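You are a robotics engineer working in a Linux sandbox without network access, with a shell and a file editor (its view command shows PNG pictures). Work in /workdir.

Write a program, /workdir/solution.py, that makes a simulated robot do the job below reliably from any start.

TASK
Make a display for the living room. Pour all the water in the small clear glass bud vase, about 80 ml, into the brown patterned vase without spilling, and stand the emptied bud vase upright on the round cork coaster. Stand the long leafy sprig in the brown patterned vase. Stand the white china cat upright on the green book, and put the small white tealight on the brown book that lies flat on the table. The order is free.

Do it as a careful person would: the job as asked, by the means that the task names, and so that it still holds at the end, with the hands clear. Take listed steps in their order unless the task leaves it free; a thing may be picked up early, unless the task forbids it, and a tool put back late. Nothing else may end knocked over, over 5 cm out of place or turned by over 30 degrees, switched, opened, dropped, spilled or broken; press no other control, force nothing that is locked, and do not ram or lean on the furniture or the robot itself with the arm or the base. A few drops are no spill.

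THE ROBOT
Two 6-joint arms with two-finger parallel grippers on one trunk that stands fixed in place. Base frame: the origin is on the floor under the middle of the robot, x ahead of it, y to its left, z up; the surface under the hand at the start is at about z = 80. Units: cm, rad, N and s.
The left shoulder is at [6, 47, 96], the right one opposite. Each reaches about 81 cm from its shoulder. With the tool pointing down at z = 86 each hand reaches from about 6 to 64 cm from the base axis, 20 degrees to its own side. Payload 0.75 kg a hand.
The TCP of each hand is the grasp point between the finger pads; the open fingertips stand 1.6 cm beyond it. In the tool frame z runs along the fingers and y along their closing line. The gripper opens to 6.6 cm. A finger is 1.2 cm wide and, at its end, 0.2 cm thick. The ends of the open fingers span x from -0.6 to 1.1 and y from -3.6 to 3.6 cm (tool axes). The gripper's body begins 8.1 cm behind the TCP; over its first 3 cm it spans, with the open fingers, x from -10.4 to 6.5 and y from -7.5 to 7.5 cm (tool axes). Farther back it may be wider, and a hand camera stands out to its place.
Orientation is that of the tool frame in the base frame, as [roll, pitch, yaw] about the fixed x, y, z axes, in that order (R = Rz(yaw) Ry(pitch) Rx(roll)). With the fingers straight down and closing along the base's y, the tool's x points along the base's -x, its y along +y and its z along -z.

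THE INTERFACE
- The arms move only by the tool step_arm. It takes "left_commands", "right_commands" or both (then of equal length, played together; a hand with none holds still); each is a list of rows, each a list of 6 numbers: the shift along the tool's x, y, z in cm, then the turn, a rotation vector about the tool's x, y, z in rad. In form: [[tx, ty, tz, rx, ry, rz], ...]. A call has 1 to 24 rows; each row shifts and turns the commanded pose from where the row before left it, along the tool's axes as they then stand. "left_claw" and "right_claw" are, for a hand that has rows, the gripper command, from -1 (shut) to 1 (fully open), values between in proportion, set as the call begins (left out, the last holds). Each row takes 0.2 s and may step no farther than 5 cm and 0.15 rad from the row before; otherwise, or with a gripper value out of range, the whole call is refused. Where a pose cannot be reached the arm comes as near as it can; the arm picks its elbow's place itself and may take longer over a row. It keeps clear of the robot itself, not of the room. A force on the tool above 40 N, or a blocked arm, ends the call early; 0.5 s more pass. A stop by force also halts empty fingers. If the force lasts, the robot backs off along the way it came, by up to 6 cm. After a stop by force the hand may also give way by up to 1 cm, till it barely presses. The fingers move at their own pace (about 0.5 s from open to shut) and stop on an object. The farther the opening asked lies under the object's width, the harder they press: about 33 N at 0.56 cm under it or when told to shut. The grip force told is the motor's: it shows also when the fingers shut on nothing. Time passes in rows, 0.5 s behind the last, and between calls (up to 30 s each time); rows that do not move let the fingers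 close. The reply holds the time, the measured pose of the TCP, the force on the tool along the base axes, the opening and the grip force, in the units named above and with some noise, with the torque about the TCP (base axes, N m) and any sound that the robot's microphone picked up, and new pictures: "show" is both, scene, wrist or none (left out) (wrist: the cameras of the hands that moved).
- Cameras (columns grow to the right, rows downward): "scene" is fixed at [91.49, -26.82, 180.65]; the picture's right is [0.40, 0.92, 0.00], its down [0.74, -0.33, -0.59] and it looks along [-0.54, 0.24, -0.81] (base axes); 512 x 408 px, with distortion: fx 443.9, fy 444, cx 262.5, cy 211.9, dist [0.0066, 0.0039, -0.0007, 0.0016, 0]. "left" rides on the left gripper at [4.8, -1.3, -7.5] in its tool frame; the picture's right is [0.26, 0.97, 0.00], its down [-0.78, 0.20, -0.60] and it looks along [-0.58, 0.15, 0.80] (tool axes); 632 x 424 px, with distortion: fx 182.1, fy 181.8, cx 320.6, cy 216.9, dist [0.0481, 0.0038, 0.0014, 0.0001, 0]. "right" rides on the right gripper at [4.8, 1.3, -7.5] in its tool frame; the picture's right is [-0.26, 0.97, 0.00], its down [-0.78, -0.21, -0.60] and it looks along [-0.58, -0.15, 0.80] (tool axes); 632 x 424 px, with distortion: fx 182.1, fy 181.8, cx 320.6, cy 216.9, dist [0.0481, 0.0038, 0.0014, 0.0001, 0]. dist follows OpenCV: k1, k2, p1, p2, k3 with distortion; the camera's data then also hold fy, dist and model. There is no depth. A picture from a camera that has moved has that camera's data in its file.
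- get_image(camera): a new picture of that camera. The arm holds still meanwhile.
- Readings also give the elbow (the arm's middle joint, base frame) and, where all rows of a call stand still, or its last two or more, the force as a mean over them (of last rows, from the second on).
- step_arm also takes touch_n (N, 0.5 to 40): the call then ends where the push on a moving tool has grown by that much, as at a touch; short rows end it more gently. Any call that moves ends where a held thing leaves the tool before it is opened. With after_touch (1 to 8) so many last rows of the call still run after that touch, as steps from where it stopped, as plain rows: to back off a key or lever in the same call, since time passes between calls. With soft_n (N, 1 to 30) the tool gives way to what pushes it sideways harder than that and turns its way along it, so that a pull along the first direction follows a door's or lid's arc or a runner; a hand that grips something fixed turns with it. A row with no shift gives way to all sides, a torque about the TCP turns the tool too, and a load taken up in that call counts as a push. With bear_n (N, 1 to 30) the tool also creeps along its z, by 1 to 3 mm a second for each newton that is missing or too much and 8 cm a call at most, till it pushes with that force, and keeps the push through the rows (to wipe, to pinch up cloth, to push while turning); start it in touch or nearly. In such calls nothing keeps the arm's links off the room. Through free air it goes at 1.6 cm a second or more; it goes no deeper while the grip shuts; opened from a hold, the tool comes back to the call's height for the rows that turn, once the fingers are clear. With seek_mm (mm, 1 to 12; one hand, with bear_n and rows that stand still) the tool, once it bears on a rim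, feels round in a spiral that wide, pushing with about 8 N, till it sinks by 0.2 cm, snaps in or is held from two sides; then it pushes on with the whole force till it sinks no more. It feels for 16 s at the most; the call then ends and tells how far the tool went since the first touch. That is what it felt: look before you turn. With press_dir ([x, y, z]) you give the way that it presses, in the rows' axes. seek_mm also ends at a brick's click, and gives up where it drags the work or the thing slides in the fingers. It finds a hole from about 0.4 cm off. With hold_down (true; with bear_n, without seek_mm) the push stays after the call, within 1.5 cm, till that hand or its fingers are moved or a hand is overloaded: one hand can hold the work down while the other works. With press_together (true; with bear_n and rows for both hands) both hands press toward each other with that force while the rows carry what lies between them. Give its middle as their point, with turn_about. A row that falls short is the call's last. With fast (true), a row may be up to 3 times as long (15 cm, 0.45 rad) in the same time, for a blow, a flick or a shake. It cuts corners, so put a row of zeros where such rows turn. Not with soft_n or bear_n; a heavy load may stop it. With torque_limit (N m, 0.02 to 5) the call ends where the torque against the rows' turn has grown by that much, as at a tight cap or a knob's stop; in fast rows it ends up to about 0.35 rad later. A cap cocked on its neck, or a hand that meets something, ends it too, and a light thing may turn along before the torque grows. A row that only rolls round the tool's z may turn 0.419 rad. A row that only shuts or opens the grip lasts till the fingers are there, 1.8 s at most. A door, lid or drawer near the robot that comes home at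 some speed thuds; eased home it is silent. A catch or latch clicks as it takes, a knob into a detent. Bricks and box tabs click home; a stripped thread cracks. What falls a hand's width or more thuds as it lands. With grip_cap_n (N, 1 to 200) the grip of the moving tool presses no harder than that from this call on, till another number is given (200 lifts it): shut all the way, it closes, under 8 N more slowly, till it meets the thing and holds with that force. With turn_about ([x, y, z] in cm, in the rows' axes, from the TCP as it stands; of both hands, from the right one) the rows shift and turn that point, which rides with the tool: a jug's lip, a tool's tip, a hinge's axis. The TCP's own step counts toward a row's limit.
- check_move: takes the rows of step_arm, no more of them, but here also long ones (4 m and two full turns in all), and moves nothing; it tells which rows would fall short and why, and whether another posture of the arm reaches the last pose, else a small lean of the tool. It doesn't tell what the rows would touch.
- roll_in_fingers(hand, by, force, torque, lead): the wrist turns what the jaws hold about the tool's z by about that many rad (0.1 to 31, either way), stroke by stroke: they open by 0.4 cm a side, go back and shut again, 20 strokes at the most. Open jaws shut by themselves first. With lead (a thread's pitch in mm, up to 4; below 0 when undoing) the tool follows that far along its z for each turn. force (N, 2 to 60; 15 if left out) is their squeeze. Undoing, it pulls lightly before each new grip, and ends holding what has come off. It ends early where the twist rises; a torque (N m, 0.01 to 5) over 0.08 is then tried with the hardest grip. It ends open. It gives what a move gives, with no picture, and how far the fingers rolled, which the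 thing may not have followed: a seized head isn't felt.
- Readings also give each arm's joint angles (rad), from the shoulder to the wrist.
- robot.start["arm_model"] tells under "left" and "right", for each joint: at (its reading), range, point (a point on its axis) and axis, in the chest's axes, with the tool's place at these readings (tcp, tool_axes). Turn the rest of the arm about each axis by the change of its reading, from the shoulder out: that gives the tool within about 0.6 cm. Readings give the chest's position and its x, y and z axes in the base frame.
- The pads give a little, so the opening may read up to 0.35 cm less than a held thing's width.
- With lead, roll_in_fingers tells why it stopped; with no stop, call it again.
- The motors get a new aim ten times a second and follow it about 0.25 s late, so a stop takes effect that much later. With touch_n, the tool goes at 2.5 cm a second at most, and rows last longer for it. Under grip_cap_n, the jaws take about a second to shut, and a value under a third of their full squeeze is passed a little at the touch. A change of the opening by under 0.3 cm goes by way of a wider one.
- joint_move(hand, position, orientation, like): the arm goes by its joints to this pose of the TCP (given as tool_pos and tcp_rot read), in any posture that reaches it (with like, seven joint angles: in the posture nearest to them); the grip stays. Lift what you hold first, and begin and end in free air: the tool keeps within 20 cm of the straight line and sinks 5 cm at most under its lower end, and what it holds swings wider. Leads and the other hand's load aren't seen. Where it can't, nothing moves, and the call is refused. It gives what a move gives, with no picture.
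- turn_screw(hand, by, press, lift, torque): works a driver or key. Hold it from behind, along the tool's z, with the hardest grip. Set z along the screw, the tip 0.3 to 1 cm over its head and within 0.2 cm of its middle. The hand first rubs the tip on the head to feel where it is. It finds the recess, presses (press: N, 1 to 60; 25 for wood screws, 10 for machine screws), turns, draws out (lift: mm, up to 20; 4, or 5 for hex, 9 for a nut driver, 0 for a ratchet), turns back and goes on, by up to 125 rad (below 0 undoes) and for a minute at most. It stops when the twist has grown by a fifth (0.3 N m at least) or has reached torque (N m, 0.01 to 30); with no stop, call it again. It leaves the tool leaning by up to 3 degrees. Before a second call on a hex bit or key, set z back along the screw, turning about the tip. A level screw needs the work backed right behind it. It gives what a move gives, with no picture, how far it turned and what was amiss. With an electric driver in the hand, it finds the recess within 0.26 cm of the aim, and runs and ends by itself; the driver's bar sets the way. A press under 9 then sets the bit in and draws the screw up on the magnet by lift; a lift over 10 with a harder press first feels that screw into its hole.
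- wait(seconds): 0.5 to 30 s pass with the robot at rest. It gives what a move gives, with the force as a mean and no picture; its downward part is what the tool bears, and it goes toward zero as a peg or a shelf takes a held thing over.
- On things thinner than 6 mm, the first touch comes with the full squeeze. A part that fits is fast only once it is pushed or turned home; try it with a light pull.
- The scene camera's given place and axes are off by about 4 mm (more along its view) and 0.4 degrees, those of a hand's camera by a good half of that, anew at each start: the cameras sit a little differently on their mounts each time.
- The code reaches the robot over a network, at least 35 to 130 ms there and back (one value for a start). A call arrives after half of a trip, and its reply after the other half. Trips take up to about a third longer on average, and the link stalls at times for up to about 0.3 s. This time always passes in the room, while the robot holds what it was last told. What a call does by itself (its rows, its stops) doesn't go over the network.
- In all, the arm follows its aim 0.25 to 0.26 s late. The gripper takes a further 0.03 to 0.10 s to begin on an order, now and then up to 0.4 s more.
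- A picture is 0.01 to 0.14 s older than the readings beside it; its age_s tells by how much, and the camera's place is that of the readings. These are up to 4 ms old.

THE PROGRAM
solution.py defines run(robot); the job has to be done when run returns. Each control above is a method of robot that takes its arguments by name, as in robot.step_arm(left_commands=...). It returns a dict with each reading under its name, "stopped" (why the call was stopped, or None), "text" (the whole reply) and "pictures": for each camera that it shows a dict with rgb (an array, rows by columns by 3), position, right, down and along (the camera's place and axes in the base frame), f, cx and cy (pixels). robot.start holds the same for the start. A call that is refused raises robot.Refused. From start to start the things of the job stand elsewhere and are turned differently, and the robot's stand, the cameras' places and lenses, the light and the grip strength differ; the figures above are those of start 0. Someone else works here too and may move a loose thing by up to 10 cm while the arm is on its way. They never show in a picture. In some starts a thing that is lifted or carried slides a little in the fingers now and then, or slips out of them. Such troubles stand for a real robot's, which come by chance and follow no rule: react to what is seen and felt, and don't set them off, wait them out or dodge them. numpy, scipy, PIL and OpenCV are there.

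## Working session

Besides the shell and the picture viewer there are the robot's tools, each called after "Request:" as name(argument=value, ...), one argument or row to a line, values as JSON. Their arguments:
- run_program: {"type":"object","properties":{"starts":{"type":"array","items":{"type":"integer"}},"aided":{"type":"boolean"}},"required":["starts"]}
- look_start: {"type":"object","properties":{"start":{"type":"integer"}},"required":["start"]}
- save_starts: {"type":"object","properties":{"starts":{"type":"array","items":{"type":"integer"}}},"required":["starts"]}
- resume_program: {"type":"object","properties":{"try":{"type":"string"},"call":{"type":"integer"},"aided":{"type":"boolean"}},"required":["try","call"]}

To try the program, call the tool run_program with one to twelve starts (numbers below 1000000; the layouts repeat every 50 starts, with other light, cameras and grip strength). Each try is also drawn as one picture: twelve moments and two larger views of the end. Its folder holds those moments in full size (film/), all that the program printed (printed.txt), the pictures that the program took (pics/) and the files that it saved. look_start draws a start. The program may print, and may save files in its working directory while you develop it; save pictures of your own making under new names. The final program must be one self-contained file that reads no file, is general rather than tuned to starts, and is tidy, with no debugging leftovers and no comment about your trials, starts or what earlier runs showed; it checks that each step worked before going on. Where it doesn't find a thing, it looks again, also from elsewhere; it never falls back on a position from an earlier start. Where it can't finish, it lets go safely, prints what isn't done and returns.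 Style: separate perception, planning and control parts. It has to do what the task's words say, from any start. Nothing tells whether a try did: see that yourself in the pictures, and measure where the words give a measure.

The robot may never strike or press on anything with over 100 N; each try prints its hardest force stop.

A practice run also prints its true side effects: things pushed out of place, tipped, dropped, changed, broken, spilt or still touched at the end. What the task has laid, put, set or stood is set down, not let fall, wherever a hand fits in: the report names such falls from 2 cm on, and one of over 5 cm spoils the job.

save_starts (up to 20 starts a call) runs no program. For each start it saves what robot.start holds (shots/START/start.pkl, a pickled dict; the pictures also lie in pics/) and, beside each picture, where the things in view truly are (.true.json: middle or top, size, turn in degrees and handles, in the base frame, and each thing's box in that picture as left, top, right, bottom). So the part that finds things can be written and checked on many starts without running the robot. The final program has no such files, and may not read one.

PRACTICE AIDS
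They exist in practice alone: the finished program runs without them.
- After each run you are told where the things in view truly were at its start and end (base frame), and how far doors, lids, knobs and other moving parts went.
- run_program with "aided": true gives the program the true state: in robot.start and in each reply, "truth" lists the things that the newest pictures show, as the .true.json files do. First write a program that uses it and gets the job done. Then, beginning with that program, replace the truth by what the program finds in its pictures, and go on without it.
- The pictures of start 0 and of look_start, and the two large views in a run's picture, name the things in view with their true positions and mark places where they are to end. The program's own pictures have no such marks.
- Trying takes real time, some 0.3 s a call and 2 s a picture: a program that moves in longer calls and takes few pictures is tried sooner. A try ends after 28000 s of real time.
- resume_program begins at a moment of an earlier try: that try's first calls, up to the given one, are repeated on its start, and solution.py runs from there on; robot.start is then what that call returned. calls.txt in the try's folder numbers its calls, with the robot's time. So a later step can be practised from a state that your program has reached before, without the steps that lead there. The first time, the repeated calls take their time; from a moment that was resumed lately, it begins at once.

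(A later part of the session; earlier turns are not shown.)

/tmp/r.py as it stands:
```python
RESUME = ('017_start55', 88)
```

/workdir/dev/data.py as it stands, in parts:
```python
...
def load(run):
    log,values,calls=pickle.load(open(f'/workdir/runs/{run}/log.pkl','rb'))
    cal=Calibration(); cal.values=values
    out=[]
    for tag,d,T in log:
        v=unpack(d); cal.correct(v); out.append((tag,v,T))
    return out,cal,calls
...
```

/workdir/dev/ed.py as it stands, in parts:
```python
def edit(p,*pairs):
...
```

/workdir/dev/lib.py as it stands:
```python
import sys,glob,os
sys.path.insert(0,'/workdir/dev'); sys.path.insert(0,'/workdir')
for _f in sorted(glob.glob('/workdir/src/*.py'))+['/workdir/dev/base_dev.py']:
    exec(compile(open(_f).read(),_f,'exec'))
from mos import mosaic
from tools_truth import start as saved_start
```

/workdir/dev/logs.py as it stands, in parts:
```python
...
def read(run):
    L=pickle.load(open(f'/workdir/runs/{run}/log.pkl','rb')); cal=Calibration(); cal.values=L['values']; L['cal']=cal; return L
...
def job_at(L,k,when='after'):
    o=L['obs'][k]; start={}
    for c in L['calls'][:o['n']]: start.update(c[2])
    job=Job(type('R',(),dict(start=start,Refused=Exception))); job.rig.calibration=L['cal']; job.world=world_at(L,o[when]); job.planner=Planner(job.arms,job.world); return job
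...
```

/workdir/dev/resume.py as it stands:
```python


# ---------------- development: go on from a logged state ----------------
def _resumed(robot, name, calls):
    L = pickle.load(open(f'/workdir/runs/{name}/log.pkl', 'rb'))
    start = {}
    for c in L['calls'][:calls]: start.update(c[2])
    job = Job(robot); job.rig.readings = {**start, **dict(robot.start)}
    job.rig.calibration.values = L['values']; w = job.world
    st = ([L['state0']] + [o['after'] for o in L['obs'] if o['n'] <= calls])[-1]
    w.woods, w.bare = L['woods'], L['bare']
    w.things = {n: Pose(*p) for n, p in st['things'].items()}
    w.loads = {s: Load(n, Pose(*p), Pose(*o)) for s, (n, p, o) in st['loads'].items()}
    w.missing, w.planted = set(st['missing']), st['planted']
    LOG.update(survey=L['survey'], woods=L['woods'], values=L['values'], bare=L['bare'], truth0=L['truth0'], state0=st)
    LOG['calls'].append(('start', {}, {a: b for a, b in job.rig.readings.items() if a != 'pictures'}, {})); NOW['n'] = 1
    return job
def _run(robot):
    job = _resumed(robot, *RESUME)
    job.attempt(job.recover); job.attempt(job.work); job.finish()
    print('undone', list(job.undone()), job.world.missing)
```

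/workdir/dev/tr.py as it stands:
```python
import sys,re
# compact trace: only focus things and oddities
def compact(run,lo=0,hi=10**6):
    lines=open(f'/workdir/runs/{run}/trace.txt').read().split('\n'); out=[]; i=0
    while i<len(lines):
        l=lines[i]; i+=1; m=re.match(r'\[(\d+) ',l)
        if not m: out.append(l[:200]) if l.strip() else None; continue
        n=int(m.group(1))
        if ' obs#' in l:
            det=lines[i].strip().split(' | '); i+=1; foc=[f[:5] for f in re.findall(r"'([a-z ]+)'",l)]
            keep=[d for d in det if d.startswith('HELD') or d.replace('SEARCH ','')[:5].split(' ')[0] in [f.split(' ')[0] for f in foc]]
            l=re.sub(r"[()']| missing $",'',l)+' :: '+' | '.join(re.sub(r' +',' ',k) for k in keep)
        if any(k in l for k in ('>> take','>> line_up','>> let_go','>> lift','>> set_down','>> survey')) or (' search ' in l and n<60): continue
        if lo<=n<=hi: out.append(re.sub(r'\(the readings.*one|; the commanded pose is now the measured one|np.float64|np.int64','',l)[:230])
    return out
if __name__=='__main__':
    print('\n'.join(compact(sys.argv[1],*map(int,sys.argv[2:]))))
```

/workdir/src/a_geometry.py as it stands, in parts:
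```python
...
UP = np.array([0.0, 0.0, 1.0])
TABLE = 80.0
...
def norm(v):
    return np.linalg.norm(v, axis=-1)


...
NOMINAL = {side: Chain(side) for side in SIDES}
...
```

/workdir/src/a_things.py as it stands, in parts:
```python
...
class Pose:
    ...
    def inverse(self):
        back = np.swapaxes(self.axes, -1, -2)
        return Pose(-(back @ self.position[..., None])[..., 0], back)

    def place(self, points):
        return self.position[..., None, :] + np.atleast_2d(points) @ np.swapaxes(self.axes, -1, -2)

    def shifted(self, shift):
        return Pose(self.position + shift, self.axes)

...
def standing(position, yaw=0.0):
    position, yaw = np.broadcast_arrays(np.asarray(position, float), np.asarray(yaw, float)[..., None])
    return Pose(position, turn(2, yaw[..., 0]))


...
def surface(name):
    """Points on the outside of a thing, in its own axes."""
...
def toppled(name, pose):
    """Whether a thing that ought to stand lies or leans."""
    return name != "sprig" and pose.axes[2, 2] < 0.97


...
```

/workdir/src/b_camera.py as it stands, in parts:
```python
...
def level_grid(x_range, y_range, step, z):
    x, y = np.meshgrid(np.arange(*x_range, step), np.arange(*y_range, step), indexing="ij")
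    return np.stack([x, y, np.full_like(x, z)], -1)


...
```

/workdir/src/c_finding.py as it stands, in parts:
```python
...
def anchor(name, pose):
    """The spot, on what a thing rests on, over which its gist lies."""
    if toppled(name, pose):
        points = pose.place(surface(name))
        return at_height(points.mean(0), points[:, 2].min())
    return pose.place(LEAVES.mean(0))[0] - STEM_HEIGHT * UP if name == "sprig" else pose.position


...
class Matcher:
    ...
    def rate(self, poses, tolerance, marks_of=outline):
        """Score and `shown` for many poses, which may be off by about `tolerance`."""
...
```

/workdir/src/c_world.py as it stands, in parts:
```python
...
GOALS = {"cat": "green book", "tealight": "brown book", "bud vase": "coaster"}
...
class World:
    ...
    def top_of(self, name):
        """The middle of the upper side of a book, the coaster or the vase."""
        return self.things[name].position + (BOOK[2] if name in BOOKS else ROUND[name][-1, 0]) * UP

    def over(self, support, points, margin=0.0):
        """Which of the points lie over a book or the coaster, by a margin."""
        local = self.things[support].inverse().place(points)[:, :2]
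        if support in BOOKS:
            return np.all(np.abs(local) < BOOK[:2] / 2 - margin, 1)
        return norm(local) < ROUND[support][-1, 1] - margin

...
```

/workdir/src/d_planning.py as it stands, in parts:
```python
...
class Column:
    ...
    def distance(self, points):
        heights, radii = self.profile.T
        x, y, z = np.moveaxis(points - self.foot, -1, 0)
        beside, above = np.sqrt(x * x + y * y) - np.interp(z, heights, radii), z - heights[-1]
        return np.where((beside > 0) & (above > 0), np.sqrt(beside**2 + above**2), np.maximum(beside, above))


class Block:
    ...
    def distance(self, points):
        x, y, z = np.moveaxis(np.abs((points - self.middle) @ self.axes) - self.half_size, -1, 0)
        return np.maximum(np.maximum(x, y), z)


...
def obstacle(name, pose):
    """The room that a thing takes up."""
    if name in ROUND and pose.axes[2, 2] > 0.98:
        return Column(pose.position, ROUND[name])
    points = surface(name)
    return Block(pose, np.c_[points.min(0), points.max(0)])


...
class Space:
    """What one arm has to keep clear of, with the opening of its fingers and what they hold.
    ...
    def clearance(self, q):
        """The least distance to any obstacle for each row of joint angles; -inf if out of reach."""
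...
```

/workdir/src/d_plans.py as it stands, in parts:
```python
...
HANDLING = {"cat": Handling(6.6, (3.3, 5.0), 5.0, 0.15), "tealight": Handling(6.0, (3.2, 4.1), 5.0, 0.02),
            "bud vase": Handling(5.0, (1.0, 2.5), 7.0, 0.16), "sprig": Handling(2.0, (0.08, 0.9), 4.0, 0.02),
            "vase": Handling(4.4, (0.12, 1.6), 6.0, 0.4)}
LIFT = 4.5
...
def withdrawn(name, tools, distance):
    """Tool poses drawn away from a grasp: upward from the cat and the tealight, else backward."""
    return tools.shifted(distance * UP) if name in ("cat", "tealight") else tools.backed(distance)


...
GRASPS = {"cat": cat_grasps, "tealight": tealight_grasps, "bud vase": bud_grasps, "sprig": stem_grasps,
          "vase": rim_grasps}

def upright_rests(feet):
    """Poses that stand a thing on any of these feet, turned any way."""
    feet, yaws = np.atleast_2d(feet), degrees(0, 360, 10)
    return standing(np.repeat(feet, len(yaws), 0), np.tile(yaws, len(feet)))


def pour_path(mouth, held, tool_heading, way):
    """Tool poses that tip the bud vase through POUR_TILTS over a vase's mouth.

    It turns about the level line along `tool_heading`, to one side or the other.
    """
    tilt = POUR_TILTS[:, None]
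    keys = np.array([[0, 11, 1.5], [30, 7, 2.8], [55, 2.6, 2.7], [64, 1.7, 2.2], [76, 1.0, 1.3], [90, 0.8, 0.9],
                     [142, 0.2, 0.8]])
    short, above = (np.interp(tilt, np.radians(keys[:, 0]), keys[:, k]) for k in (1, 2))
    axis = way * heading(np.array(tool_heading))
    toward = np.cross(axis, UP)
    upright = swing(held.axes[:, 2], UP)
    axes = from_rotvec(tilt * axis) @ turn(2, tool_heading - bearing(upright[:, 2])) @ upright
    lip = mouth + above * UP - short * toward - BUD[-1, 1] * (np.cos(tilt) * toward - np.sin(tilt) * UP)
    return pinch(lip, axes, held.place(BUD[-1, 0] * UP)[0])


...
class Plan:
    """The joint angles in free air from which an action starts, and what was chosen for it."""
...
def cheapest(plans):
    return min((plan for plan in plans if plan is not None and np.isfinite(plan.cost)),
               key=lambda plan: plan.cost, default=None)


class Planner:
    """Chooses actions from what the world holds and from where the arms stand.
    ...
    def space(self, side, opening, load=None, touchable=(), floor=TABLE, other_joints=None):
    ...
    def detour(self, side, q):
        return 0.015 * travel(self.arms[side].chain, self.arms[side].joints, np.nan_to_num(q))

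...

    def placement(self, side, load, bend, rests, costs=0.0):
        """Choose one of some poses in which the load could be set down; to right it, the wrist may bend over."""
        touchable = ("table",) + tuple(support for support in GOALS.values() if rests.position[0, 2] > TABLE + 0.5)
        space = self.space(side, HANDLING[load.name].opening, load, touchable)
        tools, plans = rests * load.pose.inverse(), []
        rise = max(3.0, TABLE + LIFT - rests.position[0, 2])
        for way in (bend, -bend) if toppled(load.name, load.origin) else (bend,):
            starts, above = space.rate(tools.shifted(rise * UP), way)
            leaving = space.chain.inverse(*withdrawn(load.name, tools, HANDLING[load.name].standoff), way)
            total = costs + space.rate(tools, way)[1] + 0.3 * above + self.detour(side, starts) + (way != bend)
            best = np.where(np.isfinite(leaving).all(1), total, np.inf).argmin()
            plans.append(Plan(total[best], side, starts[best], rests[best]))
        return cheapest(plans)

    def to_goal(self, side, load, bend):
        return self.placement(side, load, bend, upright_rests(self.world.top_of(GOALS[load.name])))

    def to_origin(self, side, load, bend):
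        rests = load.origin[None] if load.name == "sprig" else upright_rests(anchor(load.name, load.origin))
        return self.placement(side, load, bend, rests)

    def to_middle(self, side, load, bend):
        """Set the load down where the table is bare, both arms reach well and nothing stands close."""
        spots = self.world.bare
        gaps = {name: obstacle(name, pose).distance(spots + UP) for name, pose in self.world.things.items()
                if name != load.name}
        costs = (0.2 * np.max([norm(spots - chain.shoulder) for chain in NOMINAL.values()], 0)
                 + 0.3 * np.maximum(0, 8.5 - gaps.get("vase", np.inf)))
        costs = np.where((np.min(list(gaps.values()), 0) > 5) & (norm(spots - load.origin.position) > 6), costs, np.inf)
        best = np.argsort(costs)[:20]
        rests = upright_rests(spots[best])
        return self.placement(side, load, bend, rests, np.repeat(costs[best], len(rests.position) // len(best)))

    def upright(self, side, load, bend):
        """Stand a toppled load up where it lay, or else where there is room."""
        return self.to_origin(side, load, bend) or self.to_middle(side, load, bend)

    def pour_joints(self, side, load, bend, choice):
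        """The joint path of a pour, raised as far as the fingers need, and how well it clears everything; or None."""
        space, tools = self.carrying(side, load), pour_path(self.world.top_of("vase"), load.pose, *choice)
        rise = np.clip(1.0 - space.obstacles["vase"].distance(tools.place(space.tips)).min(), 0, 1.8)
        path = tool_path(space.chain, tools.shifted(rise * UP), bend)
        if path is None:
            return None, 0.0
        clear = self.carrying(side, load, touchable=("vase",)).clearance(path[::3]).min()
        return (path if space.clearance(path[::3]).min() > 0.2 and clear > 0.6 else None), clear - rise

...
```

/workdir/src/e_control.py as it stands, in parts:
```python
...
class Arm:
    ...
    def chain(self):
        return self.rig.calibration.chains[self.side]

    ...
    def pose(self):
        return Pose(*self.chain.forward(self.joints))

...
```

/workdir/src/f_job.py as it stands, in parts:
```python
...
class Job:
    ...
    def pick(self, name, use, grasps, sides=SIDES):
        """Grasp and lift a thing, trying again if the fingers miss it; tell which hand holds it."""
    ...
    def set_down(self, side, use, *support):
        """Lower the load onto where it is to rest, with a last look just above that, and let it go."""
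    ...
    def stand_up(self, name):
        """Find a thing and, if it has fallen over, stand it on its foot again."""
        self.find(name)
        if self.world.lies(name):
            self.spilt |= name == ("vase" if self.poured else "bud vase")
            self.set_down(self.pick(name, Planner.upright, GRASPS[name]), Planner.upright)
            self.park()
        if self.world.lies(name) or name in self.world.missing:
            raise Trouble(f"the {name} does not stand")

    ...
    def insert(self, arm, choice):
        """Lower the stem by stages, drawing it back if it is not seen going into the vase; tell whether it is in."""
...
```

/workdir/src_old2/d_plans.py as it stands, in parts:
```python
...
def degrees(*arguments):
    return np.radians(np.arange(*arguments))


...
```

Request:
resume_program(
  try="017_start55",
  call=88,
  aided=true,
)

```text
start 55: the program ran to its end; ended at 509 s after 206 calls; force stops 0; side effects: carved vase was pushed out of place; picture: runs/022_start55/film.png
truly, at the start (base frame, cm): bud vase middle [55.4, -23.1, 87.5], turned 35.0 degrees; brown patterned vase middle [49.2, -4.1, 89.5], turned 57.0 degrees; coaster middle [39.4, -23.0, 80.3], turned 167.0 degrees; bay sprig middle [65.1, -6.0, 80.5], turned 0.0 degrees; white china cat middle [36.2, 9.0, 85.1], turned 29.0 degrees; book middle [38.5, 30.3, 81.2], turned -180.0 degrees; tealight middle [38.2, -5.9, 80.8], turned 43.0 degrees; book middle [38.5, -41.7, 81.2], turned -180.0 degrees
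truly, at the end (base frame, cm): bud vase middle [39.4, -23.3, 88.1], turned 41.0 degrees; brown patterned vase middle [37.3, 0.1, 89.5], turned 80.0 degrees; coaster middle [39.4, -23.0, 80.3], turned 167.0 degrees; bay sprig middle [39.1, 0.7, 98.5], turned 94.0 degrees; white china cat middle [38.5, 30.2, 87.5], turned -30.0 degrees; book middle [38.5, 30.3, 81.2], turned -179.0 degrees; tealight middle [39.1, -41.8, 83.2], turned 14.0 degrees; book middle [38.7, -42.0, 81.2], turned 180.0 degrees
truly, parts that move: third table drawer slides from 0 (shut) to 340 (open) mm: 0 at the start, 0 to 0 on the way, 0 at the end; second table drawer slides from 0 (shut) to 340 (open) mm: 0 at the start, 0 to 0 on the way, 0 at the end; right table drawer slides from 0 (shut) to 340 (open) mm: 0 at the start, 0 to 0 on the way, 0 at the end; water mister trigger turns from 0 (shut) to 20 (open) degrees: -0 at the start, -0 to -0 on the way, -0 at the end
undone [] set()
```

```bash
cd /workdir; python3 dev/tr.py 022_start55 44 110 | cut -c1-230; python3 dev/tr.py 022_start55 110 300 | grep -E "TROUBLE|STOP|HEARD|water|leaves"
```

```text
[44 262s] obs#6 tealight, shift 0.47 :: teali 0.65/1.5/0.5
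[47 270s] >> pour
[47 270s] >> pick vase upright rim_grasps
[53 279s] obs#7 vase, shift 0.16 :: vase 0.40/2.4/0.2 | SEARCH vase 0.39/2.4 at [ 56.26 -15.15 83.96]
[59 283s] obs#8 vase, shift 0.15 :: vase 0.57/1.7/0.1
[61 287s] reach_for True opening 0.59 q [-0.73  0.7   1.68 -2.33  0.63  2.49]
[65 293s] obs#9 vase, shift 10.92 :: HELD vase 0.58/1.2/10.9 d=[ 9.79 -3.4 3.44] r=[ -8.59 -35.57 -7.06]
[69 298s] obs#10 vase, shift 0.81 :: HELD vase 0.52/1.2/0.8 d=[ 0.43 -0.66 0.18] r=[-2.1 -1.78 -0.72]
[75 303s] obs#11 vase, shift 0.08 :: HELD vase 0.55/1.2/0.1 d=[0. 0. 0.08] r=[0. 0. 0.]
[82 311s] obs#12 vase, shift 0.22 :: vase 0.65/2.8/0.2
[85 319s] >> pick bud vase pour_and_place bud_grasps
[91 328s] obs#13 bud vase, shift 0.33 :: bud v 0.41/2.9/0.3
[97 333s] obs#14 bud vase, shift 0.25 :: bud v 0.42/2.6/0.3
[99 337s] reach_for True opening 1.48 q [ 0.38  0.45  2.09  0.02 -0.67  0.01]
[105 346s] obs#15 bud vase, vase shift 0.65 :: HELD bud v 0.40/1.1/0.6 d=[ 0.63 -0.02 0.16] r=[ 0.1 -4.05 0. ] | vase 0.42/1.8/0.2 | SEARCH vase 0.42/1.8 at [38.18 0.04 80. ]
[105 346s] >> tip right ((1.4964753939819517), (-1))
[120 374s] water line 0.17
[205 506s] leaves 0.70
```

View /workdir/runs/022_start55/film.png

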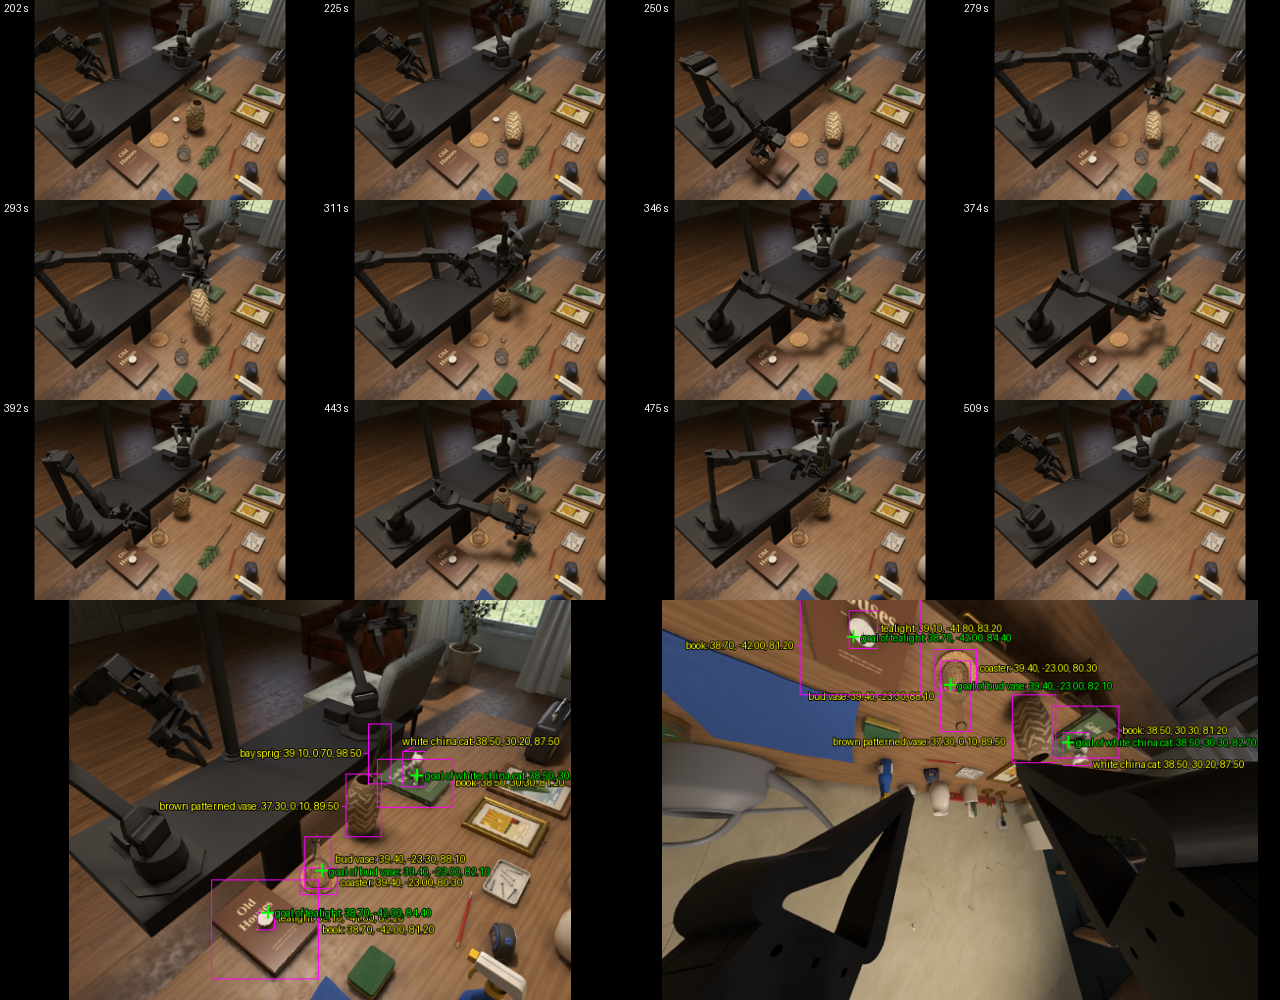

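```bash
cd /workdir/dev; export OMP_NUM_THREADS=1 OPENBLAS_NUM_THREADS=1; python3 - <<'EOF'
from logs import *
L=read('022_start55'); job=job_at(L,9); w=job.world; P=job.planner; load=w.loads['left']
print(load.pose.position,load.pose.axes, anchor('vase',load.origin), job.arms['left'].joints)
for feet in ([51,-7.4,80],[49.2,-4.1,80],[46,-2,80]):
    rests=upright_rests(np.array(feet,float)); tools=rests*load.pose.inverse(); sp=P.space('left',4.4,load,('table',))
    for b in (1.,-1.):
        q=sp.chain.inverse(*tools,b); c=sp.clearance(q); q2=sp.chain.inverse(*tools.shifted(4.5*UP),b)
        print(feet,b,np.isfinite(q).all(1).sum(),np.isfinite(q2).all(1).sum(),c[np.isfinite(c)])
    k=np.flatnonzero(np.isfinite(sp.chain.inverse(*tools,1.)).all(1))
    for n,o in sp.obstacles.items():
        s=Space(sp.chain,{n:o},4.4,load.pose.place(surface('vase')),('table',)); print('  ',n,s.clearance(sp.chain.inverse(*tools[k],1.)).max(),end='')
    print()
    print(Planner(job.arms,w,True).placement('left',load,1.,rests))
EOF
```

```text
[ 6.12  9.66 14.78] [[ 0.93  0.17 -0.34]
 [ 0.03 -0.92 -0.39]
 [-0.38  0.35 -0.86]] [51.33 -6.77 80.  ] [-0.73  0.4   1.59 -1.65  0.48  1.7 ]
[51, -7.4, 80] 1.0 0 0 []
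[51, -7.4, 80] -1.0 0 0 []Traceback (most recent call last):
  File "<stdin>", line 11, in <module>
    return umr_maximum(a, axis, None, out, keepdims, initial, where)
ValueError: zero-size array to reduction operation maximum which has no identity
```

```bash
cd /workdir; cat > /tmp/e.py <<'EOF'
import sys; sys.path.insert(0,'/workdir/dev')
from ed import edit
edit('src/d_plans.py',
(("    def placement(self","    def pour_joints"),
'''    def placement(self, side, load, bend, rests, costs=0.0):
        """Choose one of some poses in which the load could be set down; to right it, the wrist may bend over."""
        raised = rests.position[0, 2] > TABLE + 0.5
        space = self.space(side, HANDLING[load.name].opening, load, ("table", *GOALS.values()) if raised else ("table",))
        tools, plans = rests * load.pose.inverse(), []
        rise = max(3.0, TABLE + LIFT - rests.position[0, 2])
        for way in (bend, -bend) if toppled(load.name, load.origin) else (bend,):
            starts, above = space.rate(tools.shifted(rise * UP), way)
            leaving = space.chain.inverse(*withdrawn(load.name, tools, HANDLING[load.name].standoff), way)
            total = costs + space.rate(tools, way)[1] + 0.3 * above + self.detour(side, starts) + (way != bend)
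            best = np.where(np.isfinite(leaving).all(1), total, np.inf).argmin()
            plans.append(Plan(total[best], side, starts[best], rests[best]))
        return cheapest(plans)

    def stand_on(self, side, load, bend, feet, costs=0.0):
        """Choose on which of some feet to stand the load, and how to turn it."""
        feet, yaws = np.atleast_2d(feet), degrees(0, 360, 10)
        rests = standing(np.repeat(feet, len(yaws), 0), np.tile(yaws, len(feet)))
        return self.placement(side, load, bend, rests, np.repeat(costs, len(yaws)))

    def to_goal(self, side, load, bend):
        return self.stand_on(side, load, bend, self.world.top_of(GOALS[load.name]))

    def to_origin(self, side, load, bend):
        """Put the load back: the sprig as it lay, any other thing upright and as near to its place as may be."""
        if load.name == "sprig":
            return self.placement(side, load, bend, load.origin[None])
        for reach in (0, 3, 6):
            shifts = level_grid((-reach, reach + 1), (-reach, reach + 1), 1.5, 0).reshape(-1, 3)
            plan = self.stand_on(side, load, bend, anchor(load.name, load.origin) + shifts, norm(shifts))
            if plan is not None:
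                return replace(plan, cost=plan.cost + reach)
        return None

    def to_middle(self, side, load, bend):
        """Set the load down where the table is bare, both arms reach well and nothing stands close."""
        spots = self.world.bare
        gaps = {name: obstacle(name, pose).distance(spots + UP) for name, pose in self.world.things.items()
                if name != load.name}
        costs = (0.2 * np.max([norm(spots - chain.shoulder) for chain in NOMINAL.values()], 0)
                 + 0.3 * np.maximum(0, 8.5 - gaps.get("vase", np.inf)))
        costs = np.where((np.min(list(gaps.values()), 0) > 5) & (norm(spots - load.origin.position) > 6), costs, np.inf)
        best = np.argsort(costs)[:20]
        return self.stand_on(side, load, bend, spots[best], costs[best])

'''),
(("def upright_rests","def pour_path"),""))
edit('src/f_job.py',("self.set_down(self.pick(name, Planner.upright, GRASPS[name]), Planner.upright)","self.set_down(self.pick(name, Planner.to_origin, GRASPS[name]), Planner.to_origin)"))
EOF
python3 /tmp/e.py; dev/mk.sh dev/harness.py dev/resume.py /tmp/r.py; cd dev; sed -i 's/Planner.upright/Planner.to_origin/' f2.py; export OMP_NUM_THREADS=1 OPENBLAS_NUM_THREADS=1; python3 - <<'EOF'
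from logs import *
L=read('022_start55'); job=job_at(L,9); w=job.world; P=job.planner; load=w.loads['left']
t=time.time(); p=P.to_origin('left',load,1.); print(p.cost,p.start,p.choice.position,time.time()-t)
EOF
python3 f2.py vase 021_start55:1
```

```text
14.124452066634513 [-0.83  0.75  0.6  -0.21  1.3  -0.65] [46.83 -0.77 80.  ] 0.03352665901184082
0 head toward 120 left 10.5 q [-0.7  0.5  1.8 -1.9  0.5  2.1] pitch 30 -> [-0.8  0.8  0.5 -0.1  1.4 -2.7] pitch 63 0.2s
30 head toward 150 right 1.5 q [ 1.2  1.   0.9 -1.1  1.5  1.9] pitch 25 -> [ 0.7  0.7  0.7 -0.   1.4  2.7] pitch 67 0.3s
60 head toward 180 right 4.3 q [ 1.3  0.7  1.7 -1.3  1.3  2.3] pitch 20 -> [ 0.8  0.8  0.6  0.1  1.5 -2.5] pitch 72 0.3s
90 head toward -150 right 1.4 q [ 1.   0.3  2.2  1.2 -0.6 -0.7] pitch 30 -> [ 0.6  0.7  0.7 -2.7 -1.5 -0.6] pitch 63 0.1s
120 head toward -120 right 1.7 q [ 0.4  0.4  2.2 -1.2 -0.8  0.6] pitch 25 -> [ 0.7  0.7  0.7 -0.   1.4  2.7] pitch 67 0.1s
150 head toward -90 none 0.0s
180 head toward -60 none 0.0s
210 head toward -30 none 0.0s
240 head toward -0 none 0.0s
270 head toward 30 none 0.0s
300 head toward 60 none 0.0s
330 head toward 90 left 11.4 q [-0.5  0.7  1.5 -1.6  0.8  2. ] pitch 25 -> [-0.9  0.8  0.5 -0.1  1.5  2.6] pitch 67 0.2s
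```

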